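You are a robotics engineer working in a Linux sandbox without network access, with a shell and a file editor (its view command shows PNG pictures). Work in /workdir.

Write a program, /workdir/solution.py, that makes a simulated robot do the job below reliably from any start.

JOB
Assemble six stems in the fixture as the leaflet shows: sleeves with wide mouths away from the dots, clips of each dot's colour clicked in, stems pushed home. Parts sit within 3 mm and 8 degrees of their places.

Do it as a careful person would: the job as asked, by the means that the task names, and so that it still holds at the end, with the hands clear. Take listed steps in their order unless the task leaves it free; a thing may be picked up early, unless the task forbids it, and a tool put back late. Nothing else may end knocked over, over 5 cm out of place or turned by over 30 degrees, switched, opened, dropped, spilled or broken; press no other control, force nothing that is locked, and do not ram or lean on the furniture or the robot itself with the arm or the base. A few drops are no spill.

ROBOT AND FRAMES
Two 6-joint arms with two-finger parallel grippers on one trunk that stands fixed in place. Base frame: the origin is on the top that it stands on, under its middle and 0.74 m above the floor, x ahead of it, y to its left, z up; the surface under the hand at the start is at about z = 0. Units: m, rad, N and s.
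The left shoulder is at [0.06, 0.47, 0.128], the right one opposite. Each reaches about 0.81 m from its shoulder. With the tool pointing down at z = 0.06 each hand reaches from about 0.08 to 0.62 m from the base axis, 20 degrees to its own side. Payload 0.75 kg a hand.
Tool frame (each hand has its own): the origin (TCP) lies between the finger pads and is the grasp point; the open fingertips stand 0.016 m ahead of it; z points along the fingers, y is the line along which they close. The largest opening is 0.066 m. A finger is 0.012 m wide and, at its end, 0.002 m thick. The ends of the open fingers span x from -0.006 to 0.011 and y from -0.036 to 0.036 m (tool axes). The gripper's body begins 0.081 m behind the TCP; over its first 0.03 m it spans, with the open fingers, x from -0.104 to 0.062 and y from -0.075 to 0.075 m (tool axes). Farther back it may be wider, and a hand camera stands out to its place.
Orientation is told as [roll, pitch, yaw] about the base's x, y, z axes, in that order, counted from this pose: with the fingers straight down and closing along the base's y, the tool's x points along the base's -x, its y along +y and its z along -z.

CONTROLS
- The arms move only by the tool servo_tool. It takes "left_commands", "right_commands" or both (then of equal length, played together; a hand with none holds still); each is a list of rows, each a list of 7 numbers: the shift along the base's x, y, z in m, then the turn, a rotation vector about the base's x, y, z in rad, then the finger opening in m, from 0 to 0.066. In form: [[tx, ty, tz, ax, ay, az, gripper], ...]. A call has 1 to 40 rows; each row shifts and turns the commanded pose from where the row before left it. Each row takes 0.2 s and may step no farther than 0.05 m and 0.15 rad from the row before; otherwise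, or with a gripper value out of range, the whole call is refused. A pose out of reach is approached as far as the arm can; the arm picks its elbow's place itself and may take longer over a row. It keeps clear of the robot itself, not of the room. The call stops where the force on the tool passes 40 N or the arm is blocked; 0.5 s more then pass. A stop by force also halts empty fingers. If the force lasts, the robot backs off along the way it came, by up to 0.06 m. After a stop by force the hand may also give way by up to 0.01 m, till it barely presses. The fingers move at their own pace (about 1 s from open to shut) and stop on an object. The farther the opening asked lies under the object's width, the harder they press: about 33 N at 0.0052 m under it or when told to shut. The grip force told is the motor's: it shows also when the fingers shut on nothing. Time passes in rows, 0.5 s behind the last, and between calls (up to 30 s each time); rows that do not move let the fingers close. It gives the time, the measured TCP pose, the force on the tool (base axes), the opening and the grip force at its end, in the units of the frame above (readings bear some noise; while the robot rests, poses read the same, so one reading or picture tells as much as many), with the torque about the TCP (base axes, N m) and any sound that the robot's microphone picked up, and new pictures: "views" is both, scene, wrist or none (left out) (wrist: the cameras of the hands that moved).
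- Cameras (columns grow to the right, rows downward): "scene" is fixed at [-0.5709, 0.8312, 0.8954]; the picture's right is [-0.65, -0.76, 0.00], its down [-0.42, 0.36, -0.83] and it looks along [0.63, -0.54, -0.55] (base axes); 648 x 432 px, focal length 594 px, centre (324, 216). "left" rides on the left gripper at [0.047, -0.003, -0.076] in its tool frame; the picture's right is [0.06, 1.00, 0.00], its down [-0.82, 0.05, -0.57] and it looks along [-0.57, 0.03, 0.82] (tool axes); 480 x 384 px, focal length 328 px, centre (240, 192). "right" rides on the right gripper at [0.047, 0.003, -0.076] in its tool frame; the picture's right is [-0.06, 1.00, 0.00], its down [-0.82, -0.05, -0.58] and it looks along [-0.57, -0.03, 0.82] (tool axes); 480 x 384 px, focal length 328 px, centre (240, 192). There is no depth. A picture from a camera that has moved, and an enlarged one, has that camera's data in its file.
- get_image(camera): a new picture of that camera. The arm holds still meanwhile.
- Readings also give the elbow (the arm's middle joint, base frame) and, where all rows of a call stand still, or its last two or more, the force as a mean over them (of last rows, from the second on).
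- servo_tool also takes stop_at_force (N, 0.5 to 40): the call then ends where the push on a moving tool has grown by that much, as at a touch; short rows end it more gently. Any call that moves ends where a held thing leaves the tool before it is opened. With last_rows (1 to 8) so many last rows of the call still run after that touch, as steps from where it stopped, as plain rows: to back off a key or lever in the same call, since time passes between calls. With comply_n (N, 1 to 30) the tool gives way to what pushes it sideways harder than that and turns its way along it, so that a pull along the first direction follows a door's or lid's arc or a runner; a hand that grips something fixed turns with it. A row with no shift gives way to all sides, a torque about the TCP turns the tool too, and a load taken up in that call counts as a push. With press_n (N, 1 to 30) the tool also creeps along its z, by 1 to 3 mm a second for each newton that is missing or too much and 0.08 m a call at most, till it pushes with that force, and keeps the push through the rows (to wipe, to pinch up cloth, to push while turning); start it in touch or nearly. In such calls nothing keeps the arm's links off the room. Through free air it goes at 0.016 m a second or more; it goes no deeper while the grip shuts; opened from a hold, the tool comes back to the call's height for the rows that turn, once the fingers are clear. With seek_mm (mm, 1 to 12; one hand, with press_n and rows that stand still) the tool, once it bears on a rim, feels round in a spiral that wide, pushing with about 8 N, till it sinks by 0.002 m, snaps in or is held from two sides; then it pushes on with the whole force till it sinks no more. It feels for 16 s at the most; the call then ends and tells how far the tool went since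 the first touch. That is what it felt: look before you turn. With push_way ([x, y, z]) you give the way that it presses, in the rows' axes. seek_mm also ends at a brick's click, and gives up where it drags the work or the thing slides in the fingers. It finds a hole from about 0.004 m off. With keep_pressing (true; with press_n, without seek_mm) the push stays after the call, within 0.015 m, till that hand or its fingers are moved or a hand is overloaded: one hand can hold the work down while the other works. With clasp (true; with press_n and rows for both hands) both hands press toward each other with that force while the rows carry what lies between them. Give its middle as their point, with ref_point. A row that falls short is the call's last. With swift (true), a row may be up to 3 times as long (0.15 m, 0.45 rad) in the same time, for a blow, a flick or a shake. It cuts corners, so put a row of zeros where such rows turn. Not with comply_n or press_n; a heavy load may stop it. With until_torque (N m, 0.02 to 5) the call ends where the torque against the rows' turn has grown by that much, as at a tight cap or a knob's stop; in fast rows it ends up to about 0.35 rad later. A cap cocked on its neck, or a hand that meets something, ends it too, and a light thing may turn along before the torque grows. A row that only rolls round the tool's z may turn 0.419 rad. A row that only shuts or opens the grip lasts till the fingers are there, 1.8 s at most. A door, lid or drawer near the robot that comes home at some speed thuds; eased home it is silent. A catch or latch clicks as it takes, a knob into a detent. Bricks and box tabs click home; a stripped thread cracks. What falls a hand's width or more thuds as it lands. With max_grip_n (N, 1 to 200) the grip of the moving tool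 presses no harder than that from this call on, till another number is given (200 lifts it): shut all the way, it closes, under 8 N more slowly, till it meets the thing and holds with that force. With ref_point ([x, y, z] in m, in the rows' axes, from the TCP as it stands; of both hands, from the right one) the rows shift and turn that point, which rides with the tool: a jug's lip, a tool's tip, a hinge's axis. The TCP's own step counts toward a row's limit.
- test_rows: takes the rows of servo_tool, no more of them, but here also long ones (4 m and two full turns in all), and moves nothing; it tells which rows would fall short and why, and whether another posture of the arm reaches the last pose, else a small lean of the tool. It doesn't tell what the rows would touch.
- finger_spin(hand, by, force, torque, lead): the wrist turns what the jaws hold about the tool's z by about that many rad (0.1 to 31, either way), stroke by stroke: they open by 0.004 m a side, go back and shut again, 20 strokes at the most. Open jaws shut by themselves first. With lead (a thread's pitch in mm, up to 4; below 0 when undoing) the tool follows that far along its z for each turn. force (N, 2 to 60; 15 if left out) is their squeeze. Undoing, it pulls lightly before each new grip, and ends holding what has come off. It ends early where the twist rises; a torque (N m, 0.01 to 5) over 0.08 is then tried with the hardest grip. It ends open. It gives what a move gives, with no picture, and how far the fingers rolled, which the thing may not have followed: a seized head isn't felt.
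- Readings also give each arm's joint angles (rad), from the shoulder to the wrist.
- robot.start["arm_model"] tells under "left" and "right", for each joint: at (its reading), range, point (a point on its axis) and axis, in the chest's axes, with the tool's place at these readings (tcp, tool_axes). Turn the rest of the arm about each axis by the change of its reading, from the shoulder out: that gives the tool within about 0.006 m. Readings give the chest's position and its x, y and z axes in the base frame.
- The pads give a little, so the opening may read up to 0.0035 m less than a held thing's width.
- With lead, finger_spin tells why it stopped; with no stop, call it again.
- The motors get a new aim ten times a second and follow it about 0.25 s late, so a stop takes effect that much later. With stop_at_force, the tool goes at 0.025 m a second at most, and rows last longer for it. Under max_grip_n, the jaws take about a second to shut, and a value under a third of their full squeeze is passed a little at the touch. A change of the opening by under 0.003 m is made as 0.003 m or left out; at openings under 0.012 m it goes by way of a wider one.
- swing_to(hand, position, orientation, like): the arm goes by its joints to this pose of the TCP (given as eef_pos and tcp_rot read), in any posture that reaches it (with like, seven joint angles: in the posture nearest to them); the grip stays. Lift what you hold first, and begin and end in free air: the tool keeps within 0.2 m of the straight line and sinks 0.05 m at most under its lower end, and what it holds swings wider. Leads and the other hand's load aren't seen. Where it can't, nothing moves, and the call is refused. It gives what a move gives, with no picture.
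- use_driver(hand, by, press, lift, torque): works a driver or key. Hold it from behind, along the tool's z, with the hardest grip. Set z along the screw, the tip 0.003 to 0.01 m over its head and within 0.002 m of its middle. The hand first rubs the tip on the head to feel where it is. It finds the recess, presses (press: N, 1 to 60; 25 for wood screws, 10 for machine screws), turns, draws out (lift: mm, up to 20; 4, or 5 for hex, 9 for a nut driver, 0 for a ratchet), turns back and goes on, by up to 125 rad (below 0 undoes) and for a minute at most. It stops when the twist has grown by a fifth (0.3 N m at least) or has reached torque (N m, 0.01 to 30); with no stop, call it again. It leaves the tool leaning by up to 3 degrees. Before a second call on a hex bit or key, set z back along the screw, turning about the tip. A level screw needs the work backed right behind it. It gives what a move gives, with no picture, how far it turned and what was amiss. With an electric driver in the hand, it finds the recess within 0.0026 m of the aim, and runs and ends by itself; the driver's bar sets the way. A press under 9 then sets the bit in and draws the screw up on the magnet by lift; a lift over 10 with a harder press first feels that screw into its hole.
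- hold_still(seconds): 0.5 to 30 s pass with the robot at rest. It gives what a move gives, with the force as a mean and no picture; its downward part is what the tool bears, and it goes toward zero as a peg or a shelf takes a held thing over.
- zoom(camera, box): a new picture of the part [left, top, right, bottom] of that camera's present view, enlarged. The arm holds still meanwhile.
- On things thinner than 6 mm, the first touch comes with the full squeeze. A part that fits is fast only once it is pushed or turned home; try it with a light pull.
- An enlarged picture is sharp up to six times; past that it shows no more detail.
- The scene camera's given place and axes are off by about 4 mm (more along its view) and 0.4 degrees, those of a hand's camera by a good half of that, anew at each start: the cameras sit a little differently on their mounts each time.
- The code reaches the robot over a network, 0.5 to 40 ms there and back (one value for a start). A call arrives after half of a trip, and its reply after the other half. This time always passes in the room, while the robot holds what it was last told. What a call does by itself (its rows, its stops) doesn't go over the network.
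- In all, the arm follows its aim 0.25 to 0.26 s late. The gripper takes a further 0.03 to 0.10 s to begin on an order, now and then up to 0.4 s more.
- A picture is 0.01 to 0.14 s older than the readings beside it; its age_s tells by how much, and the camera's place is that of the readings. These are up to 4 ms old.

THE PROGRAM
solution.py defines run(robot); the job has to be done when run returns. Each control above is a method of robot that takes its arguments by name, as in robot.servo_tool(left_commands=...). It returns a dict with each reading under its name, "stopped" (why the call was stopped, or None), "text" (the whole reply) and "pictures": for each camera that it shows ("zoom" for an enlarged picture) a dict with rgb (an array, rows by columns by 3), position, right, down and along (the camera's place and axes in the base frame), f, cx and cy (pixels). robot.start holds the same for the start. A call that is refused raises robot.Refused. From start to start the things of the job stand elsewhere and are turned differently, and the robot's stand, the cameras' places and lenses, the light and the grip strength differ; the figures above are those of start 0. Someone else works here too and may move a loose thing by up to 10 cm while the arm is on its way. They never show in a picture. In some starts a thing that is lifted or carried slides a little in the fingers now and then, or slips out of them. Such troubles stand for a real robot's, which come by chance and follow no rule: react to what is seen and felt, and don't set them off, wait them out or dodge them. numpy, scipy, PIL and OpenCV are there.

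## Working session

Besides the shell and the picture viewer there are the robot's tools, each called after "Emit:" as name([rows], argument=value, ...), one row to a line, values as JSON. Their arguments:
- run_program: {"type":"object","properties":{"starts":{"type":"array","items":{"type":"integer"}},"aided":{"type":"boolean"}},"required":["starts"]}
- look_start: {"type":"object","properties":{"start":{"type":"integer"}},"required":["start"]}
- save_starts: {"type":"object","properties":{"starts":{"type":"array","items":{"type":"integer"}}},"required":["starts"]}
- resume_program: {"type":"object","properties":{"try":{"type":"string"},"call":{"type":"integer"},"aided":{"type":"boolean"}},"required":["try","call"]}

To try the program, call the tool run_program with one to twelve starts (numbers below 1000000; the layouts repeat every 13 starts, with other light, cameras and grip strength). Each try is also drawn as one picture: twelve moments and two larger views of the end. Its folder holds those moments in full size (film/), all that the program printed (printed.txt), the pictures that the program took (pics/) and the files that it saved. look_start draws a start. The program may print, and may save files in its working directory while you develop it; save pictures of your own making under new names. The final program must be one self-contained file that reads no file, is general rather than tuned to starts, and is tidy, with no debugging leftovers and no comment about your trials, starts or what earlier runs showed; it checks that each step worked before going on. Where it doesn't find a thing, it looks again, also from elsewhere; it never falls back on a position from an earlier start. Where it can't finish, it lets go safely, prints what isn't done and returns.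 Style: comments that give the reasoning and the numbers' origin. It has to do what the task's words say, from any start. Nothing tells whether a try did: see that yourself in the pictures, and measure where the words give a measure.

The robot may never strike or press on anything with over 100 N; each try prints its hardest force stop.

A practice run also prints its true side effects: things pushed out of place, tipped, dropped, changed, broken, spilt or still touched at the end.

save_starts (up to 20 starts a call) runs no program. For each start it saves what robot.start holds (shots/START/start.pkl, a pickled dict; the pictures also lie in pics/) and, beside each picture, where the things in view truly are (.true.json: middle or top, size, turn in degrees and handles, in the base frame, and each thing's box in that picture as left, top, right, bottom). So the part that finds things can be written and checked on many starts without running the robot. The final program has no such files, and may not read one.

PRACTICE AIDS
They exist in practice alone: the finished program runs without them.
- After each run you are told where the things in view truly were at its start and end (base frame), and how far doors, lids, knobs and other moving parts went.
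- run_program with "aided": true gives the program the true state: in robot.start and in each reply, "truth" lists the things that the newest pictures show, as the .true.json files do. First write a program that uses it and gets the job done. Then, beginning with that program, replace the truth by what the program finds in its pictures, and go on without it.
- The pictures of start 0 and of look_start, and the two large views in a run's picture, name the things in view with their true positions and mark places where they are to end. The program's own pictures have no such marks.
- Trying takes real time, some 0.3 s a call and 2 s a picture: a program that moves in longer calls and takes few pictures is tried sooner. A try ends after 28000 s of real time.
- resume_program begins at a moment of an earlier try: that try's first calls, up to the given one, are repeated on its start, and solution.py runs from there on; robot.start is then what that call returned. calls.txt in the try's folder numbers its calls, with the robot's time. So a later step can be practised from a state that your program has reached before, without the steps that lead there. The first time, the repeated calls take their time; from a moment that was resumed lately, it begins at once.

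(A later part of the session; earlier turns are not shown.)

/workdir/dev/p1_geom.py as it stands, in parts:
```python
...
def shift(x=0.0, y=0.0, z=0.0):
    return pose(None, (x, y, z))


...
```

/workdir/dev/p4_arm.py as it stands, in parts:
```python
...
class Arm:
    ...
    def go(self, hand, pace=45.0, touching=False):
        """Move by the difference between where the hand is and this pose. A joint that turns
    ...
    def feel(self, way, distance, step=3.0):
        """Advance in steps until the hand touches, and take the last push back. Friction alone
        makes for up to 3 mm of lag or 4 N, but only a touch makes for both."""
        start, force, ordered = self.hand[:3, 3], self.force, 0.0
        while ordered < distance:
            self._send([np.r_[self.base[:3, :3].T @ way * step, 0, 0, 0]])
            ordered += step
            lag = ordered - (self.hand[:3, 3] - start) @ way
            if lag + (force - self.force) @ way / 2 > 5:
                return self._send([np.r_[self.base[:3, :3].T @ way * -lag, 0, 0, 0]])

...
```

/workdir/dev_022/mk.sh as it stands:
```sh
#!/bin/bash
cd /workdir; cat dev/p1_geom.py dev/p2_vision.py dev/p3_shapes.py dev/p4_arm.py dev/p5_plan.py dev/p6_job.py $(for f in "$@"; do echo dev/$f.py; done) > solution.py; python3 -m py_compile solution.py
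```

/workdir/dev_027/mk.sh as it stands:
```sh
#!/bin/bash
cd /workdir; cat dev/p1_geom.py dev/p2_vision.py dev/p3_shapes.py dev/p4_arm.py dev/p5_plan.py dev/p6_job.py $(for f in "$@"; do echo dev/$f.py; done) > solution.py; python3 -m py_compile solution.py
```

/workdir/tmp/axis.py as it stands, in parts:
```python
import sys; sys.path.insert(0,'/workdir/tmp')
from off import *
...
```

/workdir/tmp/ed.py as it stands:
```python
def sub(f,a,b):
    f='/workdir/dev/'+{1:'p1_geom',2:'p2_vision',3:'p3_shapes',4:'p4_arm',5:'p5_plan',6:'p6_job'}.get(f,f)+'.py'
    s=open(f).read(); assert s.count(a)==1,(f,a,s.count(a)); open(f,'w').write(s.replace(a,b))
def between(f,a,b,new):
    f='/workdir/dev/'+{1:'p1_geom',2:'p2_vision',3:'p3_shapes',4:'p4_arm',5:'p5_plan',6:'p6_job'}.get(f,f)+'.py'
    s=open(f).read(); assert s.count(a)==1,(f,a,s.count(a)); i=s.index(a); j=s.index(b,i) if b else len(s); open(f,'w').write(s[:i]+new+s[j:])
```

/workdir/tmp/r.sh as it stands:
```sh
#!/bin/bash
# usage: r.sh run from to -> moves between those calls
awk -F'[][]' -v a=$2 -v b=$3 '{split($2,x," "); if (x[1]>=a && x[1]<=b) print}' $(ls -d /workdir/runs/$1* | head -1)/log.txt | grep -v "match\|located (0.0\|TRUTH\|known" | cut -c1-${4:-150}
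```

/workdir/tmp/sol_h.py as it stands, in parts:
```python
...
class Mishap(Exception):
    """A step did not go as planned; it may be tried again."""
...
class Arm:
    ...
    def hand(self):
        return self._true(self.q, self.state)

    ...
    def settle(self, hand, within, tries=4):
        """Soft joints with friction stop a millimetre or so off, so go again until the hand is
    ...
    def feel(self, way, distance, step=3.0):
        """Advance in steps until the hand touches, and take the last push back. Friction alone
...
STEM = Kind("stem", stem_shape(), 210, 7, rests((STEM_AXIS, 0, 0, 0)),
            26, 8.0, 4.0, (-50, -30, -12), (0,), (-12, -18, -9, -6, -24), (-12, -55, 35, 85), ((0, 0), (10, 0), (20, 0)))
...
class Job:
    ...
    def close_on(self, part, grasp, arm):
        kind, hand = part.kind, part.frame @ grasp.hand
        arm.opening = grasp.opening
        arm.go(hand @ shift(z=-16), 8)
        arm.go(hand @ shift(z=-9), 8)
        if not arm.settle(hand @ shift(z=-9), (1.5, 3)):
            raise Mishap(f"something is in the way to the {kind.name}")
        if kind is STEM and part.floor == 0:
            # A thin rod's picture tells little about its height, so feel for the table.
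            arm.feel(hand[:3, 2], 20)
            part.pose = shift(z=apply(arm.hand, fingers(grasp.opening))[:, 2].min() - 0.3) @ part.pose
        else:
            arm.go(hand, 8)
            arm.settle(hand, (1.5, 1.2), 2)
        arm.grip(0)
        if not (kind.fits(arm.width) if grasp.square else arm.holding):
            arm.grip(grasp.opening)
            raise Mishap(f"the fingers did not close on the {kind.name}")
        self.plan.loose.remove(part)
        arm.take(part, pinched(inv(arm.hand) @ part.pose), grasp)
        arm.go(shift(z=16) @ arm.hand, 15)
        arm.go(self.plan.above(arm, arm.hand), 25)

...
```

```bash
cd /workdir; python3 tmp/clipstat.py 042 | tail -50; cat tmp/clipstat.py | head -40
```

```text
2_start104 [138 clip 0 along 1.1 across 0.1 z 0.1 rpy 5 -2 0 3 snap
2_start104 [419 clip 1 along 1.0 across -0.3 z 0.1 rpy -1 2 0 3 snap
2_start104 [448 clip 2 along 0.7 across 0.0 z 0.2 rpy 3 -1 2 3 snap
2_start104 [479 clip 3 along 1.0 across 0.0 z 0.2 rpy 0 -1 -6 3 snap
2_start104 [509 clip 4 along 1.8 across -0.1 z -0.0 rpy -7 2 -5 4 snap
2_start104 [540 clip 5 along 0.2 across 0.5 z -0.1 rpy -3 2 -0 3 snap
2_start105 [119 clip 0 along 1.0 across -0.4 z 0.2 rpy -1 1 -3 3 snap
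2_start105 [343 clip 1 along 1.1 across -0.1 z 0.1 rpy -1 3 -0 4 snap
2_start105 [372 clip 2 along -0.3 across 0.6 z -0.2 rpy 3 -2 1 3 snap
2_start105 [401 clip 3 along -0.9 across -0.3 z 0.1 rpy -5 2 -4 3 snap
2_start105 [430 clip 4 along -0.7 across 0.1 z -0.1 rpy 2 -3 -1 4 snap
2_start105 [461 clip 5 along 0.3 across 0.5 z -0.3 rpy 4 1 0 3 snap
2_start106 [117 clip 0 along 0.9 across -0.1 z 0.0 rpy -2 1 -0 4 snap
2_start106 [382 clip 1 along 0.6 across 0.1 z 0.1 rpy 1 -6 1 3 snap
2_start106 [418 clip 2 along -0.8 across 0.7 z -0.0 rpy 3 5 -0 3 snap
2_start106 [452 clip 3 along -1.6 across 0.2 z -0.2 rpy 2 1 0 5 snap
2_start106 [505 clip 4 along -1.5 across 0.5 z 0.0 rpy 4 -3 -1 3 snap
2_start106 [535 clip 5 along 1.6 across 0.6 z 0.0 rpy 5 -3 -3 4 snap
2_start107 [123 clip 0 along -0.7 across 0.3 z 0.2 rpy 3 -3 -1 3 snap
2_start107 [403 clip 1 along -2.7 across 1.1 z 0.1 rpy 2 -0 -9 0 FAIL
2_start107 [431 clip 1 along 0.4 across 0.8 z -0.0 rpy 0 -2 8 7 ?
2_start107 [444 clip 1 along -1.6 across -0.2 z -0.1 rpy -2 1 -3 0 FAIL
2_start107 [468 clip 1 along 1.3 across 0.0 z -0.0 rpy -2 3 -1 4 snap
2_start107 [521 clip 2 along -0.9 across 0.0 z 0.0 rpy -3 -2 -1 7 ?
2_start107 [536 clip 2 along -0.8 across -0.1 z 0.1 rpy -0 2 6 0 FAIL
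2_start107 [596 clip 2 along -1.4 across 0.3 z 0.0 rpy -2 3 -0 4 snap
2_start107 [646 clip 3 along -0.7 across -0.3 z -0.1 rpy -2 2 -0 3 snap
2_start107 [696 clip 4 along -0.4 across 0.4 z 0.0 rpy -2 -2 1 3 snap
2_start107 [746 clip 5 along 1.3 across 1.3 z -0.2 rpy 4 7 6 7 ?
2_start107 [760 clip 5 along 1.2 across 0.8 z -0.1 rpy 0 2 7 0 FAIL
2_start107 [789 clip 5 along -0.2 across 0.4 z -0.1 rpy -3 -1 1 3 snap
2_start109 [114 clip 0 along 0.8 across 0.3 z 0.2 rpy 5 -1 -2 3 snap
2_start109 [312 clip 1 along 0.5 across -0.2 z 0.1 rpy 0 3 -1 4 snap
2_start109 [362 clip 2 along 0.9 across 0.0 z 0.2 rpy -2 1 -0 4 snap
2_start109 [397 clip 3 along 1.0 across 0.4 z 0.2 rpy 5 -0 -1 3 snap
2_start109 [444 clip 4 along -1.4 across 0.4 z -0.0 rpy 3 -2 2 4 snap
2_start109 [475 clip 5 along 1.5 across 0.1 z 0.0 rpy 6 -3 -2 4 snap
2_start111 [113 clip 0 along 1.2 across -0.3 z 0.1 rpy -0 0 1 3 snap
2_start111 [343 clip 1 along 0.3 across -0.1 z 0.0 rpy 0 6 0 5 snap
2_start111 [392 clip 2 along 0.9 across -0.5 z -0.0 rpy 0 -0 0 4 snap
2_start111 [423 clip 3 along 0.7 across -0.4 z 0.0 rpy -1 0 -0 3 snap
2_start111 [477 clip 4 along -1.5 across 0.2 z 0.0 rpy 4 -3 -2 3 snap
2_start111 [508 clip 5 along 1.5 across -0.4 z 0.0 rpy 0 0 1 4 snap
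import re,sys,glob
# for each clip laid: seen clip relative to sleeve, and outcome
import numpy as np
num=r'(-?[\d.]+)'
P=re.compile(r'located \('+num+','+num+','+num+r'\|'+num+','+num+','+num+r'\)')
for run in sys.argv[1:]:
  for d in sorted(glob.glob(f'/workdir/runs/{run}_*')):
    L=open(d+'/log.txt').read().split('\n'); step=''
    for i,l in enumerate(L):
        if ' STEP ' in l: step=' '.join(l.split()[3:5])
        if step.startswith('clip') and 'match clip' in l and 'match sleeve' in ''.join(L[i-2:i-1]) and 'match clip' in L[i+1] and 'located' in L[i+2]:
            s=P.search(L[i-1]); c=P.search(L[i+2])
            if not s or not c: print(d[-10:],step,'none'); continue
            s=np.array(s.groups(),float); c=np.array(c.groups(),float)
            n=0; out='?'
            for m in L[i+3:i+60]:
                if ' lean ' in m: n+=1
                if 'snap' in m and out=='?': out='snap'
                if 'MISHAP' in m: out='FAIL'; break
                if ' STEP ' in m or 'match clip' in m: break
            print(d[-10:],l.split()[0],step,f'along {-(c[1]-s[1])-3:.1f} across {c[0]-s[0]:.1f} z {c[2]-s[2]-15.7:.1f} rpy {c[3]:.0f} {c[4]:.0f} {c[5]-s[5]:.0f}',n,out)
```

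```bash
cd /workdir; python3 - <<'E'
import sys; sys.path.insert(0,'/workdir/tmp')
from ed import *
sub(6, """        if not arm.settle(hand @ shift(z=-9), (1.5, 3)):
            raise Mishap(f"something is in the way to the {kind.name}")
        if kind is STEM and part.floor == 0:
            # A thin rod's picture tells little about its height, so feel for the table.
            arm.feel(hand[:3, 2], 20)
""", """        # A thin rod's picture tells little about its height, so the table is felt for instead.
        feeling = kind is STEM and part.floor == 0
        if not arm.settle(hand @ shift(z=-9), (3, 6) if feeling else (1.5, 3)):
            raise Mishap(f"something is in the way to the {kind.name}")
        if feeling:
            arm.feel(hand[:3, 2], 20)
""")
E
tmp/r.sh 042_start104 712 726 170 | grep -v "go ("; tmp/r.sh 042_start107 1034 1052 170 | grep -v "go ("
```

```text
[712 976s]   l 19 [116.4 225.1   2.4] g66  -> [506.  302.4 104.7] F [-8.2, 2.8, -1.2] w65.5 
[713 976s]   located (193.5,335.3,5.4|0.0,0.4,37.9) score 0.81 hand (138.4,292.4,89.2|2.9,-12.6,36.8)
[714 977s]   l 3 [  8.4  10.6 -62.8] g66  -> [517.9 313.9  46.4] F [0.7, -1.5, 3.3] w65.5 
[715 977s]   located (193.2,335.3,5.5|0.0,0.3,37.9) score 0.79 hand (151.0,303.4,31.3|-0.2,-11.8,38.5)
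[716 978s]   l 3 [  1.8   0.6 -13. ] g26  -> [520.  314.9  34.2] F [1.1, -0.3, 2.3] w26.5 
[717 979s]   l 2 [ 0.3 -0.4 -7.9] g26  -> [520.9 313.   25.7] F [1.2, -0.4, 1.9] w26.5 
[718 980s]   l 2 [-1.1  2.9  0.2] g26  -> [518.3 315.2  23.7] F [1.7, -1.0, 1.7] w26.5 
[719 981s]   l 2 [ 9.1 -3.4 16.9] g26  -> [522.9 314.   26.5] F [-0.5, -0.1, -3.4] w26.5 
[720 982s]   l 2 [-3.5  1.   0.1] g26  -> [520.8 315.4  28.3] F [3.5, -1.0, -3.4] w26.5 
[721 983s]   l 1 [ 0.5  0.4 -2.9] g26  -> [521.7 315.   28.8] F [1.6, -1.3, -1.2] w26.5 
[722 984s]   l 1 [ 0.5  0.4 -2.9] g26  -> [523.1 314.3  28.7] F [2.1, -1.4, 0.5] w26.5 
[723 984s]   l 1 [-1.  -0.8  6.1] g26  -> [520.9 315.4  28.8] F [1.1, -0.5, -2.7] w26.5 
[723 984s]   felt (153.9,305.0,13.5|0.6,-12.2,38.1)
[724 985s]   l 1 [0. 0. 0.] g0  -> [520.  315.7  29.1] F [-0.6, 0.1, -3.7] w0.0 
[725 986s]   l 1 [0. 0. 0.] g26  -> [521.  315.3  30.6] F [0.1, 0.1, -3.6] w26.0 
[725 986s] MISHAP the fingers did not close on the stem
[1034 1379s]   located (72.6,0.3,43.0|1.1,-0.0,-90.3) score 0.66 hand (76.6,73.9,90.7|-0.1,-19.9,-90.1)
[1034 1379s]   TRUE [('sleeve', [437, 1, 43], -90.0, 0), ('stem', [438, -31, 40], -90.0, 0), ('clip', [437, -2, 55], -89.0, 0)]
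[1034 1379s]   located (72.3,-32.9,40.5|-0.7,0.1,-90.5) score 0.70 hand (76.6,74.0,90.7|-0.1,-19.9,-90.1)
[1034 1379s] CHECKPOINT stem5 1034
[1034 1379s] STEP stem 5 real 1040s
[1034 1379s]  CHOSE ('stem', '(-258.1,292.4,5.5|0.0,0.0,-111.7)', 'left', 6.7, '(35.0,-1.1,-3.1|-20.0,0.0,0.0)', 'SHUNT')
[1035 1386s]   l 10 [-316.   169.9    1.8] g66  -> [127.5 232.7 113.5] F [3.2, -4.8, -0.3] w66.1 
[1036 1386s]   located (-258.0,292.8,5.5|-0.0,0.0,-112.1) score 0.84 hand (-241.6,240.4,102.9|-19.5,-1.3,-111.6)
[1037 1387s]   l 3 [-21.6  15.7 -78.3] g66  -> [106.  252.7  40.5] F [1.7, -0.4, 1.8] w66.1 
[1038 1387s]   located (-257.7,294.1,5.5|-0.0,0.1,-112.2) score 0.89 hand (-262.3,260.4,30.0|-20.0,0.7,-112.0)
[1039 1389s]   l 2 [ -4.8  -0.2 -12.5] g16  -> [102.2 251.9  27.3] F [1.2, -1.0, 2.4] w16.3 
[1040 1390s]   l 2 [-3.4  1.5 -5.8] g16  -> [ 98.5 252.9  22.4] F [0.6, -0.7, 2.6] w16.3 
[1041 1390s]   l 1 [-1.   0.4 -2.8] g16  -> [ 97.6 253.2  19.8] F [1.4, -0.5, 2.8] w16.3 
[1042 1391s]   l 1 [-1.   0.4 -2.8] g16  -> [ 96.9 253.8  17.1] F [1.3, -1.3, 3.3] w16.3 
[1043 1392s]   l 1 [-1.   0.4 -2.8] g16  -> [ 96.7 253.6  15.4] F [2.9, 0.0, 6.8] w16.3 
[1044 1392s]   l 1 [-1.   0.4 -2.8] g16  -> [ 96.9 253.5  15.3] F [6.1, 2.9, 18.8] w15.6 
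[1045 1393s]   l 1 [ 1.5 -0.6  4.4] g16  -> [ 96.8 253.6  15.4] F [3.3, -0.9, 5.6] w16.3 
[1045 1393s]   felt (-271.0,261.1,4.7|-19.9,0.0,-112.1)
[1046 1394s]   l 1 [0. 0. 0.] g0  -> [ 96.5 253.6  15.4] F [1.4, -1.5, 2.2] w8.4 
[1047 1395s]   l 3 [ 3.3 -7.8 23.7] g0  -> [ 96.8 252.1  32. ] F [0.9, 2.0, -4.3] w8.4 
[1048 1397s]   l 4 [25.2 -9.1 68.4] g0  -> [120.7 239.6 101.3] F [-1.6, 0.7, 0.1] w0.0 {'stopped': 'stopped in row 4 (left hand): the held thing left the tool; the comman
[1048 1397s] MISHAP the stem has slipped out
[1050 1398s]   l 1 [0. 0. 0.] g0  -> [120.7 239.6 101.3] F [-1.3, 0.2, 0.9] w0.0 
[1051 1402s]   l 16 [126.2 -20.4  63.9] g66  -> [243.3 218.8 163.9] F [-4.7, 4.3, -3.0] w66.1 
[1052 1402s]  CHOSE ('stem', '(-251.5,258.0,5.5|0.0,0.0,-101.5)', 'left', 4.1, '(35.0,-0.7,-3.9|10.0,0.0,180.0)', 'SHUNT')
```

```bash
cd /workdir; python3 - <<'E'
import sys; sys.path.insert(0,'/workdir/tmp')
from ed import *
sub(4, """        makes for up to 3 mm of lag or 4 N, but only a touch makes for both.\"\"\"
        start, force, ordered""", """        makes for up to 3 mm of lag or 4 N, but only a touch makes for both, once a first step
        has taken up the joints' dead bands.\"\"\"
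        self.go(shift(*way * 2) @ self.hand, 8)
        start, force, ordered""")
E
grep -n "def feel" -A14 dev/p4_arm.py; dev/mk.sh hooks
```

```text
326:    def feel(self, way, distance, step=3.0):
327-        """Advance in steps until the hand touches, and take the last push back. Friction alone
328-        makes for up to 3 mm of lag or 4 N, but only a touch makes for both, once a first step
329-        has taken up the joints' dead bands."""
330-        self.go(shift(*way * 2) @ self.hand, 8)
331-        start, force, ordered = self.hand[:3, 3], self.force, 0.0
332-        while ordered < distance:
333-            self._send([np.r_[self.base[:3, :3].T @ way * step, 0, 0, 0]])
334-            ordered += step
335-            lag = ordered - (self.hand[:3, 3] - start) @ way
336-            if lag + (force - self.force) @ way / 2 > 5:
337-                return self._send([np.r_[self.base[:3, :3].T @ way * -lag, 0, 0, 0]])
338-
339-    def lean(self, force):
340-        """Push with this much more force, until the next `go`. The arm is five times softer
```

Emit:
run_program(starts=[113,114,115,116,117,118,119,120,121,122,123,125], aided=true)

```text
start 113: the program ran to its end; ended at 1197 s after 841 calls; force stops 0; side effects: none; picture: runs/043_start113/film.png
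truly, at the start (base frame, m): large grey sleeve middle [0.327, -0.224, 0.013], turned -85.0 degrees; thick orange stem middle [0.268, 0.287, 0.006], turned -93.0 degrees; large grey sleeve middle [0.478, -0.308, 0.013], turned 92.0 degrees; thick orange stem middle [0.078, 0.176, 0.006], turned -110.0 degrees; large grey sleeve middle [0.433, -0.175, 0.013], turned 3.0 degrees; thick orange stem middle [0.338, 0.295, 0.006], turned -75.0 degrees; large grey sleeve middle [0.069, -0.139, 0.013], turned -172.0 degrees; thick orange stem middle [0.287, 0.117, 0.006], turned -169.0 degrees; large grey sleeve middle [0.581, -0.301, 0.013], turned -158.0 degrees; thick orange stem middle [0.457, 0.25, 0.006], turned -83.0 degrees; large grey sleeve middle [0.493, -0.45, 0.013], turned -60.0 degrees; thick orange stem middle [0.564, 0.396, 0.006], turned -67.0 degrees; red clip middle [0.255, -0.173, 0.02], turned -93.0 degrees; blue clip middle [0.251, -0.249, 0.02], turned -93.0 degrees; green clip middle [0.247, -0.325, 0.02], turned -93.0 degrees; blue clip middle [0.249, -0.287, 0.02], turned -93.0 degrees
truly, at the end (base frame, m): large grey sleeve middle [0.485, 0.001, 0.043], turned -90.0 degrees; thick orange stem middle [0.436, -0.031, 0.04], turned -91.0 degrees; large grey sleeve middle [0.437, 0.001, 0.043], turned -91.0 degrees; thick orange stem middle [0.486, -0.031, 0.04], turned -90.0 degrees; large grey sleeve middle [0.39, 0.001, 0.043], turned -90.0 degrees; thick orange stem middle [0.39, -0.031, 0.04], turned -90.0 degrees; large grey sleeve middle [0.245, 0.001, 0.043], turned -90.0 degrees; thick orange stem middle [0.244, -0.031, 0.04], turned -90.0 degrees; large grey sleeve middle [0.293, 0.001, 0.043], turned -90.0 degrees; thick orange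 stem middle [0.341, -0.031, 0.04], turned -91.0 degrees; large grey sleeve middle [0.341, 0.001, 0.043], turned -90.0 degrees; thick orange stem middle [0.292, -0.031, 0.04], turned -90.0 degrees; red clip middle [0.485, -0.002, 0.055], turned -91.0 degrees; blue clip middle [0.39, -0.002, 0.055], turned -92.0 degrees; green clip middle [0.341, -0.002, 0.055], turned -90.0 degrees; blue clip middle [0.293, -0.002, 0.055], turned -91.0 degrees
Bay 5: the sleeve does not sit in its cradle.
All six stems are assembled.

start 114: the program ran to its end; ended at 1209 s after 845 calls; force stops 0; side effects: none; picture: runs/043_start114/film.png
truly, at the start (base frame, m): large grey sleeve middle [0.437, -0.165, 0.013], turned 161.0 degrees; thick orange stem middle [0.165, 0.208, 0.006], turned -171.0 degrees; large grey sleeve middle [0.443, -0.481, 0.013], turned 164.0 degrees; thick orange stem middle [0.18, 0.32, 0.006], turned -170.0 degrees; large grey sleeve middle [0.577, -0.33, 0.013], turned 145.0 degrees; thick orange stem middle [0.352, 0.216, 0.006], turned -88.0 degrees; large grey sleeve middle [0.332, -0.372, 0.013], turned -23.0 degrees; thick orange stem middle [0.61, 0.337, 0.006], turned -61.0 degrees; large grey sleeve middle [0.378, -0.253, 0.013], turned -3.0 degrees; thick orange stem middle [0.425, 0.277, 0.006], turned -79.0 degrees; large grey sleeve middle [0.259, -0.463, 0.013], turned -7.0 degrees; thick orange stem middle [0.491, 0.27, 0.006], turned -87.0 degrees; clip board middle [0.171, -0.3, 0.008], turned -80.0 degrees
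truly, at the end (base frame, m): large grey sleeve middle [0.245, 0.001, 0.043], turned -90.0 degrees; thick orange stem middle [0.485, -0.031, 0.04], turned -90.0 degrees; large grey sleeve middle [0.342, 0.001, 0.043], turned -90.0 degrees; thick orange stem middle [0.438, -0.031, 0.04], turned -90.0 degrees; large grey sleeve middle [0.39, 0.001, 0.043], turned -90.0 degrees; thick orange stem middle [0.342, -0.031, 0.04], turned -90.0 degrees; large grey sleeve middle [0.485, 0.001, 0.043], turned -90.0 degrees; thick orange stem middle [0.39, -0.031, 0.04], turned -90.0 degrees; large grey sleeve middle [0.437, 0.001, 0.043], turned -90.0 degrees; thick orange stem middle [0.294, -0.031, 0.04], turned -90.0 degrees; large grey sleeve middle [0.294, 0.001, 0.043], turned -90.0 degrees; thick orange stem middle [0.244, -0.031, 0.04], turned -90.0 degrees; red clip middle [0.485, -0.002, 0.055], turned -90.0 degrees; blue clip middle [0.294, -0.002, 0.055], turned -92.0 degrees; green clip middle [0.437, -0.002, 0.055], turned -92.0 degrees; blue clip middle [0.39, -0.002, 0.055], turned -89.0 degrees
Bay 4: the sleeve does not sit in its cradle.
All six stems are assembled.

start 115: the program ran to its end; ended at 1238 s after 932 calls; force stops 0; side effects: none; picture: runs/043_start115/film.png
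truly, at the start (base frame, m): large grey sleeve middle [0.286, -0.317, 0.013], turned -89.0 degrees; thick orange stem middle [0.12, 0.106, 0.006], turned -109.0 degrees; large grey sleeve middle [0.424, -0.494, 0.013], turned 14.0 degrees; thick orange stem middle [0.139, 0.348, 0.006], turned -1.0 degrees; large grey sleeve middle [0.314, -0.17, 0.013], turned 106.0 degrees; thick orange stem middle [0.298, 0.337, 0.006], turned -89.0 degrees; large grey sleeve middle [0.412, -0.265, 0.013], turned -111.0 degrees; thick orange stem middle [0.376, 0.203, 0.006], turned -83.0 degrees; large grey sleeve middle [0.112, -0.124, 0.013], turned -170.0 degrees; thick orange stem middle [0.489, 0.347, 0.006], turned -96.0 degrees; large grey sleeve middle [0.538, -0.356, 0.013], turned -140.0 degrees; thick orange stem middle [0.439, 0.307, 0.006], turned -91.0 degrees; clip board middle [0.202, -0.318, 0.008], turned -89.0 degrees
truly, at the end (base frame, m): large grey sleeve middle [0.435, 0.001, 0.043], turned -90.0 degrees; thick orange stem middle [0.196, -0.031, 0.04], turned -90.0 degrees; large grey sleeve middle [0.243, 0.001, 0.043], turned -90.0 degrees; thick orange stem middle [0.436, -0.031, 0.04], turned -90.0 degrees; large grey sleeve middle [0.292, 0.001, 0.043], turned -90.0 degrees; thick orange stem middle [0.291, -0.031, 0.04], turned -90.0 degrees; large grey sleeve middle [0.388, 0.001, 0.043], turned -90.0 degrees; thick orange stem middle [0.243, -0.031, 0.04], turned -90.0 degrees; large grey sleeve middle [0.195, 0.001, 0.043], turned -90.0 degrees; thick orange stem middle [0.388, -0.031, 0.04], turned -90.0 degrees; large grey sleeve middle [0.34, 0.001, 0.043], turned -90.0 degrees; thick orange stem middle [0.34, -0.031, 0.04], turned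 -90.0 degrees; red clip middle [0.435, -0.002, 0.055], turned -89.0 degrees; blue clip middle [0.34, -0.002, 0.055], turned -89.0 degrees; green clip middle [0.388, -0.002, 0.055], turned -93.0 degrees; blue clip middle [0.243, -0.002, 0.055], turned -89.0 degrees
Bay 1: the clip has not clicked in.
Bay 1: the clip has not clicked in.
Bay 1: the clip has not clicked in.
Bay 2: the right arm did not get there.
All six stems are assembled.

start 116: the program ran to its end; ended at 1240 s after 895 calls; force stops 0; side effects: none; picture: runs/043_start116/film.png
truly, at the start (base frame, m): large grey sleeve middle [0.16, 0.09, 0.013], turned 22.0 degrees; thick orange stem middle [0.231, 0.296, 0.006], turned -92.0 degrees; large grey sleeve middle [0.21, -0.442, 0.013], turned -69.0 degrees; thick orange stem middle [0.286, 0.333, 0.006], turned -87.0 degrees; large grey sleeve middle [0.442, -0.167, 0.013], turned 39.0 degrees; thick orange stem middle [0.131, 0.272, 0.006], turned -109.0 degrees; large grey sleeve middle [0.382, -0.389, 0.013], turned 80.0 degrees; thick orange stem middle [0.342, 0.348, 0.006], turned -94.0 degrees; large grey sleeve middle [0.515, -0.35, 0.013], turned 2.0 degrees; thick orange stem middle [0.419, 0.236, 0.006], turned -90.0 degrees; large grey sleeve middle [0.479, -0.439, 0.013], turned -148.0 degrees; thick orange stem middle [0.55, 0.424, 0.006], turned -7.0 degrees; clip board middle [0.146, -0.231, 0.008], turned -73.0 degrees; leaflet middle [0.628, -0.051, 0.133], turned -94.0 degrees
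truly, at the end (base frame, m): large grey sleeve middle [0.245, 0.001, 0.043], turned -90.0 degrees; thick orange stem middle [0.245, -0.031, 0.04], turned -90.0 degrees; large grey sleeve middle [0.486, 0.001, 0.043], turned -90.0 degrees; thick orange stem middle [0.438, -0.031, 0.04], turned -91.0 degrees; large grey sleeve middle [0.293, 0.001, 0.043], turned -90.0 degrees; thick orange stem middle [0.486, -0.031, 0.04], turned -90.0 degrees; large grey sleeve middle [0.389, 0.002, 0.043], turned -91.0 degrees; thick orange stem middle [0.341, -0.031, 0.04], turned -90.0 degrees; large grey sleeve middle [0.341, 0.002, 0.043], turned -90.0 degrees; thick orange stem middle [0.389, -0.031, 0.04], turned -91.0 degrees; large grey sleeve middle [0.437, 0.002, 0.043], turned -91.0 degrees; thick orange stem middle [0.294, -0.031, 0.04], turned -90.0 degrees; red clip middle [0.245, -0.002, 0.055], turned -91.0 degrees; blue clip middle [0.389, -0.001, 0.055], turned -91.0 degrees; blue clip middle [0.293, -0.002, 0.055], turned -91.0 degrees; green clip middle [0.437, -0.001, 0.055], turned -91.0 degrees
Bay 1: the sleeve is caught on the posts.
Bay 5: the clip has not clicked in.
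Bay 5: the fingers did not close on the green clip.
Bay 5: the stem is stuck.
All six stems are assembled.

start 117: the program ran to its end; ended at 1093 s after 791 calls; force stops 0; side effects: none; picture: runs/043_start117/film.png
truly, at the start (base frame, m): large grey sleeve middle [0.15, -0.043, 0.013], turned -97.0 degrees; thick orange stem middle [0.12, 0.244, 0.006], turned -117.0 degrees; large grey sleeve middle [0.324, -0.347, 0.013], turned 94.0 degrees; thick orange stem middle [0.29, 0.396, 0.006], turned -93.0 degrees; large grey sleeve middle [0.423, -0.181, 0.013], turned 158.0 degrees; thick orange stem middle [0.339, 0.298, 0.006], turned -86.0 degrees; large grey sleeve middle [0.09, -0.271, 0.013], turned 151.0 degrees; thick orange stem middle [0.388, 0.274, 0.006], turned -94.0 degrees; large grey sleeve middle [0.515, -0.309, 0.013], turned -99.0 degrees; thick orange stem middle [0.432, 0.308, 0.006], turned -90.0 degrees; large grey sleeve middle [0.434, -0.407, 0.013], turned -80.0 degrees; thick orange stem middle [0.557, 0.338, 0.006], turned 38.0 degrees; red clip middle [0.255, -0.164, 0.02], turned -93.0 degrees; blue clip middle [0.251, -0.24, 0.02], turned -93.0 degrees; green clip middle [0.247, -0.316, 0.02], turned -93.0 degrees; blue clip middle [0.249, -0.278, 0.02], turned -93.0 degrees
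truly, at the end (base frame, m): large grey sleeve middle [0.245, 0.001, 0.043], turned -90.0 degrees; thick orange stem middle [0.484, -0.031, 0.04], turned -90.0 degrees; large grey sleeve middle [0.437, 0.001, 0.043], turned -90.0 degrees; thick orange stem middle [0.438, -0.031, 0.04], turned -90.0 degrees; large grey sleeve middle [0.293, 0.001, 0.043], turned -90.0 degrees; thick orange stem middle [0.246, -0.031, 0.04], turned -90.0 degrees; large grey sleeve middle [0.485, 0.001, 0.043], turned -90.0 degrees; thick orange stem middle [0.294, -0.031, 0.04], turned -90.0 degrees; large grey sleeve middle [0.342, 0.001, 0.043], turned -90.0 degrees; thick orange stem middle [0.342, -0.031, 0.04], turned -90.0 degrees; large grey sleeve middle [0.389, 0.001, 0.043], turned -90.0 degrees; thick orange stem middle [0.389, -0.031, 0.04], turned -90.0 degrees; red clip middle [0.245, -0.002, 0.055], turned -91.0 degrees; blue clip middle [0.389, -0.002, 0.055], turned -90.0 degrees; green clip middle [0.342, -0.002, 0.055], turned -92.0 degrees; blue clip middle [0.293, -0.002, 0.055], turned -90.0 degrees
Bay 4: the fingers did not close on the blue clip.
All six stems are assembled.

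start 118: the program ran to its end; ended at 1057 s after 764 calls; force stops 0; side effects: none; picture: runs/043_start118/film.png
truly, at the start (base frame, m): large grey sleeve middle [0.074, -0.227, 0.013], turned -80.0 degrees; thick orange stem middle [0.154, 0.187, 0.006], turned 85.0 degrees; large grey sleeve middle [0.488, -0.247, 0.013], turned 178.0 degrees; thick orange stem middle [0.256, 0.203, 0.006], turned -73.0 degrees; large grey sleeve middle [0.308, -0.311, 0.013], turned 91.0 degrees; thick orange stem middle [0.324, 0.309, 0.006], turned -88.0 degrees; large grey sleeve middle [0.451, -0.364, 0.013], turned -81.0 degrees; thick orange stem middle [0.372, 0.349, 0.006], turned -86.0 degrees; large grey sleeve middle [0.455, -0.14, 0.013], turned -10.0 degrees; thick orange stem middle [0.42, 0.225, 0.006], turned -92.0 degrees; large grey sleeve middle [0.246, -0.498, 0.013], turned -120.0 degrees; thick orange stem middle [0.598, 0.341, 0.006], turned -114.0 degrees; red clip middle [0.242, -0.184, 0.02], turned -92.0 degrees; blue clip middle [0.239, -0.26, 0.02], turned -92.0 degrees; green clip middle [0.236, -0.336, 0.02], turned -92.0 degrees; blue clip middle [0.237, -0.298, 0.02], turned -92.0 degrees
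truly, at the end (base frame, m): large grey sleeve middle [0.485, 0.001, 0.043], turned -90.0 degrees; thick orange stem middle [0.246, -0.031, 0.04], turned -90.0 degrees; large grey sleeve middle [0.437, 0.001, 0.043], turned -90.0 degrees; thick orange stem middle [0.294, -0.031, 0.04], turned -90.0 degrees; large grey sleeve middle [0.389, 0.001, 0.043], turned -90.0 degrees; thick orange stem middle [0.438, -0.031, 0.04], turned -90.0 degrees; large grey sleeve middle [0.342, 0.001, 0.043], turned -90.0 degrees; thick orange stem middle [0.389, -0.031, 0.04], turned -90.0 degrees; large grey sleeve middle [0.294, 0.001, 0.043], turned -90.0 degrees; thick orange stem middle [0.343, -0.031, 0.04], turned -90.0 degrees; large grey sleeve middle [0.245, 0.001, 0.043], turned -90.0 degrees; thick orange stem middle [0.485, -0.032, 0.04], turned -90.0 degrees; red clip middle [0.245, -0.002, 0.055], turned -90.0 degrees; blue clip middle [0.389, -0.002, 0.055], turned -92.0 degrees; green clip middle [0.342, -0.002, 0.055], turned -90.0 degrees; blue clip middle [0.294, -0.002, 0.055], turned -88.0 degrees
All six stems are assembled.

start 119: the program ran to its end; ended at 1150 s after 838 calls; force stops 0; side effects: none; picture: runs/043_start119/film.png
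truly, at the start (base frame, m): large grey sleeve middle [0.073, -0.159, 0.013], turned 55.0 degrees; thick orange stem middle [0.043, 0.183, 0.006], turned -173.0 degrees; large grey sleeve middle [0.438, -0.38, 0.013], turned 99.0 degrees; thick orange stem middle [0.23, 0.299, 0.006], turned -88.0 degrees; large grey sleeve middle [0.362, -0.236, 0.013], turned 166.0 degrees; thick orange stem middle [0.272, 0.311, 0.006], turned -92.0 degrees; large grey sleeve middle [0.269, -0.23, 0.013], turned -86.0 degrees; thick orange stem middle [0.335, 0.272, 0.006], turned -91.0 degrees; large grey sleeve middle [0.3, -0.131, 0.013], turned 11.0 degrees; thick orange stem middle [0.174, 0.379, 0.006], turned -92.0 degrees; large grey sleeve middle [0.307, -0.378, 0.013], turned 96.0 degrees; thick orange stem middle [0.518, 0.357, 0.006], turned 52.0 degrees; clip board middle [0.207, -0.294, 0.008], turned -91.0 degrees; cordless inspection lamp middle [0.05, 0.739, 0.238], turned -145.0 degrees
truly, at the end (base frame, m): large grey sleeve middle [0.435, 0.001, 0.043], turned -90.0 degrees; thick orange stem middle [0.242, -0.031, 0.04], turned -90.0 degrees; large grey sleeve middle [0.339, 0.001, 0.043], turned -90.0 degrees; thick orange stem middle [0.196, -0.031, 0.04], turned -90.0 degrees; large grey sleeve middle [0.291, 0.002, 0.043], turned -90.0 degrees; thick orange stem middle [0.387, -0.031, 0.04], turned -90.0 degrees; large grey sleeve middle [0.243, 0.001, 0.043], turned -90.0 degrees; thick orange stem middle [0.339, -0.031, 0.04], turned -90.0 degrees; large grey sleeve middle [0.195, 0.001, 0.043], turned -90.0 degrees; thick orange stem middle [0.436, -0.031, 0.04], turned -90.0 degrees; large grey sleeve middle [0.387, 0.001, 0.043], turned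 -90.0 degrees; thick orange stem middle [0.291, -0.031, 0.04], turned -90.0 degrees; red clip middle [0.195, -0.002, 0.055], turned -93.0 degrees; blue clip middle [0.339, -0.002, 0.055], turned -89.0 degrees; green clip middle [0.291, -0.001, 0.055], turned -90.0 degrees; blue clip middle [0.243, -0.002, 0.055], turned -87.0 degrees
Bay 4: the sleeve has turned in the fingers.
Bay 5: the stem is stuck.
All six stems are assembled.

start 120: the program ran to its end; ended at 1197 s after 885 calls; force stops 0; side effects: none; picture: runs/043_start120/film.png
truly, at the start (base frame, m): large grey sleeve middle [0.507, -0.415, 0.013], turned -106.0 degrees; thick orange stem middle [0.267, 0.216, 0.006], turned -79.0 degrees; large grey sleeve middle [0.285, -0.46, 0.013], turned 99.0 degrees; thick orange stem middle [0.106, 0.294, 0.006], turned -112.0 degrees; large grey sleeve middle [0.368, -0.251, 0.013], turned -110.0 degrees; thick orange stem middle [0.325, 0.276, 0.006], turned -88.0 degrees; large grey sleeve middle [0.409, -0.4, 0.013], turned -53.0 degrees; thick orange stem middle [0.38, 0.224, 0.006], turned -85.0 degrees; large grey sleeve middle [0.638, -0.296, 0.013], turned -16.0 degrees; thick orange stem middle [0.447, 0.331, 0.006], turned -94.0 degrees; large grey sleeve middle [0.444, -0.265, 0.013], turned -91.0 degrees; thick orange stem middle [0.64, 0.337, 0.006], turned -54.0 degrees; clip board middle [0.147, -0.288, 0.008], turned -70.0 degrees; cordless inspection lamp middle [0.101, 0.739, 0.238], turned -145.0 degrees
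truly, at the end (base frame, m): large grey sleeve middle [0.294, 0.001, 0.043], turned -90.0 degrees; thick orange stem middle [0.245, -0.031, 0.04], turned -90.0 degrees; large grey sleeve middle [0.245, 0.001, 0.043], turned -90.0 degrees; thick orange stem middle [0.486, -0.032, 0.04], turned -90.0 degrees; large grey sleeve middle [0.437, 0.001, 0.043], turned -90.0 degrees; thick orange stem middle [0.293, -0.031, 0.04], turned -90.0 degrees; large grey sleeve middle [0.341, 0.001, 0.043], turned -90.0 degrees; thick orange stem middle [0.39, -0.031, 0.04], turned -90.0 degrees; large grey sleeve middle [0.485, 0.001, 0.043], turned -90.0 degrees; thick orange stem middle [0.436, -0.031, 0.04], turned -90.0 degrees; large grey sleeve middle [0.39, 0.001, 0.043], turned -90.0 degrees; thick orange stem middle [0.341, -0.031, 0.04], turned -91.0 degrees; green clip middle [0.437, -0.002, 0.055], turned -90.0 degrees; red clip middle [0.485, -0.002, 0.055], turned -92.0 degrees; clip board middle [0.146, -0.289, 0.008], turned -70.0 degrees; cordless inspection lamp middle [0.101, 0.739, 0.238], turned -145.0 degrees
Bay 6: the sleeve has slipped out.
All six stems are assembled.

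start 121: the program ran to its end; ended at 1186 s after 854 calls; force stops 0; side effects: none; picture: runs/043_start121/film.png
truly, at the start (base frame, m): large grey sleeve middle [0.272, -0.191, 0.013], turned -84.0 degrees; thick orange stem middle [0.206, 0.293, 0.006], turned -91.0 degrees; large grey sleeve middle [0.0, -0.272, 0.013], turned 98.0 degrees; thick orange stem middle [0.245, 0.304, 0.006], turned -90.0 degrees; large grey sleeve middle [0.494, -0.407, 0.013], turned 162.0 degrees; thick orange stem middle [0.097, 0.195, 0.006], turned 129.0 degrees; large grey sleeve middle [0.405, -0.497, 0.013], turned -14.0 degrees; thick orange stem middle [0.312, 0.252, 0.006], turned -93.0 degrees; large grey sleeve middle [0.389, -0.231, 0.013], turned -32.0 degrees; thick orange stem middle [0.374, 0.32, 0.006], turned -95.0 degrees; large grey sleeve middle [0.294, -0.335, 0.013], turned 179.0 degrees; thick orange stem middle [0.483, 0.374, 0.006], turned 114.0 degrees; red clip middle [0.183, -0.178, 0.02], turned -93.0 degrees; blue clip middle [0.179, -0.254, 0.02], turned -93.0 degrees; green clip middle [0.175, -0.329, 0.02], turned -93.0 degrees; blue clip middle [0.177, -0.291, 0.02], turned -93.0 degrees
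truly, at the end (base frame, m): large grey sleeve middle [0.243, 0.001, 0.043], turned -90.0 degrees; thick orange stem middle [0.435, -0.031, 0.04], turned -90.0 degrees; large grey sleeve middle [0.435, 0.001, 0.043], turned -90.0 degrees; thick orange stem middle [0.196, -0.031, 0.04], turned -90.0 degrees; large grey sleeve middle [0.387, 0.001, 0.043], turned -90.0 degrees; thick orange stem middle [0.243, -0.031, 0.04], turned -90.0 degrees; large grey sleeve middle [0.196, 0.001, 0.043], turned -90.0 degrees; thick orange stem middle [0.339, -0.031, 0.04], turned -90.0 degrees; large grey sleeve middle [0.292, 0.001, 0.043], turned -90.0 degrees; thick orange stem middle [0.387, -0.031, 0.04], turned -91.0 degrees; large grey sleeve middle [0.34, 0.001, 0.043], turned -90.0 degrees; thick orange stem middle [0.291, -0.031, 0.04], turned -90.0 degrees; red clip middle [0.435, -0.002, 0.055], turned -90.0 degrees; blue clip middle [0.34, -0.002, 0.055], turned -91.0 degrees; green clip middle [0.387, -0.002, 0.055], turned -92.0 degrees; blue clip middle [0.243, -0.002, 0.055], turned -88.0 degrees
Bay 4: the sleeve does not sit in its cradle.
All six stems are assembled.

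start 122: the program ran to its end; ended at 1170 s after 850 calls; force stops 0; side effects: none; picture: runs/043_start122/film.png
truly, at the start (base frame, m): large grey sleeve middle [0.366, -0.23, 0.013], turned -104.0 degrees; thick orange stem middle [0.153, 0.221, 0.006], turned -61.0 degrees; large grey sleeve middle [0.311, -0.489, 0.013], turned 24.0 degrees; thick orange stem middle [0.271, 0.249, 0.006], turned -100.0 degrees; large grey sleeve middle [0.263, -0.361, 0.013], turned 73.0 degrees; thick orange stem middle [0.551, 0.349, 0.006], turned 43.0 degrees; large grey sleeve middle [0.333, -0.357, 0.013], turned -93.0 degrees; thick orange stem middle [0.335, 0.223, 0.006], turned -96.0 degrees; large grey sleeve middle [0.458, -0.407, 0.013], turned 95.0 degrees; thick orange stem middle [0.391, 0.304, 0.006], turned -87.0 degrees; large grey sleeve middle [0.497, -0.279, 0.013], turned 176.0 degrees; thick orange stem middle [0.43, 0.306, 0.006], turned -90.0 degrees; red clip middle [0.187, -0.164, 0.02], turned -100.0 degrees; blue clip middle [0.173, -0.239, 0.02], turned -100.0 degrees; green clip middle [0.16, -0.314, 0.02], turned -100.0 degrees; blue clip middle [0.167, -0.276, 0.02], turned -100.0 degrees
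truly, at the end (base frame, m): large grey sleeve middle [0.435, 0.001, 0.043], turned -90.0 degrees; thick orange stem middle [0.436, -0.031, 0.04], turned -91.0 degrees; large grey sleeve middle [0.244, 0.001, 0.043], turned -90.0 degrees; thick orange stem middle [0.243, -0.031, 0.04], turned -90.0 degrees; large grey sleeve middle [0.292, 0.001, 0.043], turned -90.0 degrees; thick orange stem middle [0.388, -0.031, 0.04], turned -90.0 degrees; large grey sleeve middle [0.387, 0.001, 0.043], turned -90.0 degrees; thick orange stem middle [0.195, -0.031, 0.04], turned -90.0 degrees; large grey sleeve middle [0.34, 0.001, 0.043], turned -90.0 degrees; thick orange stem middle [0.292, -0.031, 0.04], turned -90.0 degrees; large grey sleeve middle [0.195, 0.001, 0.043], turned -90.0 degrees; thick orange stem middle [0.34, -0.031, 0.04], turned -90.0 degrees; red clip middle [0.195, -0.002, 0.055], turned -91.0 degrees; blue clip middle [0.34, -0.002, 0.055], turned -90.0 degrees; green clip middle [0.387, -0.002, 0.055], turned -92.0 degrees; blue clip middle [0.244, -0.002, 0.055], turned -89.0 degrees
Bay 6: the sleeve does not sit in its cradle.
Bay 5: the clip has not clicked in.
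All six stems are assembled.

start 123: the program ran to its end; ended at 1211 s after 883 calls; force stops 0; side effects: none; picture: runs/043_start123/film.png
truly, at the start (base frame, m): large grey sleeve middle [0.097, -0.259, 0.013], turned -104.0 degrees; thick orange stem middle [0.121, 0.318, 0.006], turned -147.0 degrees; large grey sleeve middle [0.241, -0.484, 0.013], turned 41.0 degrees; thick orange stem middle [0.143, 0.177, 0.006], turned 8.0 degrees; large grey sleeve middle [0.084, -0.012, 0.013], turned -95.0 degrees; thick orange stem middle [0.29, 0.297, 0.006], turned -91.0 degrees; large grey sleeve middle [0.327, -0.377, 0.013], turned 5.0 degrees; thick orange stem middle [0.34, 0.246, 0.006], turned -83.0 degrees; large grey sleeve middle [0.6, -0.348, 0.013], turned 52.0 degrees; thick orange stem middle [0.385, 0.297, 0.006], turned -89.0 degrees; large grey sleeve middle [0.419, -0.268, 0.013], turned 85.0 degrees; thick orange stem middle [0.453, 0.244, 0.006], turned -90.0 degrees; clip board middle [0.215, -0.249, 0.008], turned -88.0 degrees
truly, at the end (base frame, m): large grey sleeve middle [0.435, 0.001, 0.043], turned -90.0 degrees; thick orange stem middle [0.435, -0.031, 0.04], turned -90.0 degrees; large grey sleeve middle [0.292, 0.001, 0.043], turned -90.0 degrees; thick orange stem middle [0.387, -0.031, 0.04], turned -90.0 degrees; large grey sleeve middle [0.195, 0.001, 0.043], turned -90.0 degrees; thick orange stem middle [0.291, -0.031, 0.04], turned -90.0 degrees; large grey sleeve middle [0.387, 0.001, 0.043], turned -90.0 degrees; thick orange stem middle [0.194, -0.031, 0.04], turned -90.0 degrees; large grey sleeve middle [0.244, 0.001, 0.043], turned -90.0 degrees; thick orange stem middle [0.34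, -0.031, 0.04], turned -90.0 degrees; large grey sleeve middle [0.34, 0.001, 0.043], turned -90.0 degrees; thick orange stem middle [0.244, -0.031, 0.04], turned -90.0 degrees; red clip middle [0.195, -0.002, 0.055], turned -90.0 degrees; green clip middle [0.387, -0.002, 0.055], turned -91.0 degrees; blue clip middle [0.244, -0.002, 0.055], turned -90.0 degrees; green clip middle [0.292, -0.002, 0.055], turned -91.0 degrees
Bay 1: the sleeve has slipped out.
All six stems are assembled.

start 125: the program ran to its end; ended at 1021 s after 683 calls; force stops 1, the hardest at 40 N; side effects: none; picture: runs/043_start125/film.png
truly, at the start (base frame, m): large grey sleeve middle [0.124, -0.053, 0.013], turned -92.0 degrees; thick orange stem middle [0.063, 0.258, 0.006], turned 161.0 degrees; large grey sleeve middle [0.513, -0.408, 0.013], turned 169.0 degrees; thick orange stem middle [0.483, 0.341, 0.006], turned 94.0 degrees; large grey sleeve middle [0.233, -0.137, 0.013], turned 1.0 degrees; thick orange stem middle [0.258, 0.307, 0.006], turned 86.0 degrees; large grey sleeve middle [0.412, -0.297, 0.013], turned -10.0 degrees; thick orange stem middle [0.352, 0.381, 0.006], turned -80.0 degrees; large grey sleeve middle [0.365, -0.173, 0.013], turned 132.0 degrees; thick orange stem middle [0.242, 0.121, 0.006], turned -167.0 degrees; large grey sleeve middle [-0.014, -0.213, 0.013], turned -111.0 degrees; thick orange stem middle [0.421, 0.288, 0.006], turned -90.0 degrees; red clip middle [0.206, -0.198, 0.02], turned -87.0 degrees; blue clip middle [0.21, -0.274, 0.02], turned -87.0 degrees; green clip middle [0.214, -0.35, 0.02], turned -87.0 degrees; blue clip middle [0.212, -0.312, 0.02], turned -87.0 degrees
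truly, at the end (base frame, m): large grey sleeve middle [0.243, 0.002, 0.043], turned -90.0 degrees; thick orange stem middle [0.063, 0.258, 0.006], turned 161.0 degrees; large grey sleeve middle [0.291, 0.002, 0.043], turned -90.0 degrees; thick orange stem middle [0.483, 0.341, 0.006], turned 94.0 degrees; large grey sleeve middle [0.195, 0.001, 0.043], turned -90.0 degrees; thick orange stem middle [0.258, 0.307, 0.006], turned 86.0 degrees; thick orange stem middle [0.352, 0.381, 0.006], turned -80.0 degrees; thick orange stem middle [0.194, -0.031, 0.04], turned -90.0 degrees; thick orange stem middle [0.421, 0.288, 0.006], turned -90.0 degrees; red clip middle [0.219, -0.197, 0.02], turned -79.0 degrees; blue clip middle [0.243, -0.001, 0.055], turned -90.0 degrees; green clip middle [0.192, -0.395, 0.004], turned -86.0 degrees; red clip middle [0.195, -0.002, 0.055], turned -90.0 degrees; clip board middle [0.237, -0.29, 0.008], turned -80.0 degrees; cordless inspection lamp middle [0.051, 0.739, 0.238], turned -145.0 degrees
Bay 5: the right arm was stopped.
Bay 5: the fingers did not close on the green clip.
Bay 5: the fingers did not close on the green clip.
Bay 5: the fingers did not close on the green clip.
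Bay 5: the fingers did not close on the green clip.
Bay 5: the fingers did not close on the green clip.
Bay 5: the fingers did not close on the green clip.
Bay 5: the fingers did not close on the green clip.
Bay 5: the fingers did not close on the green clip.
Bay 5: the fingers did not close on the green clip.
Bay 5: the fingers did not close on the green clip.
Bay 5: the fingers did not close on the green clip.
Giving up: bay 5 can't be finished.
Not done: the stem in bay 2, the stem in bay 3, the stem in bay 4, the clip in bay 5, the stem in bay 5, the clip in bay 6, the stem in bay 6.
```

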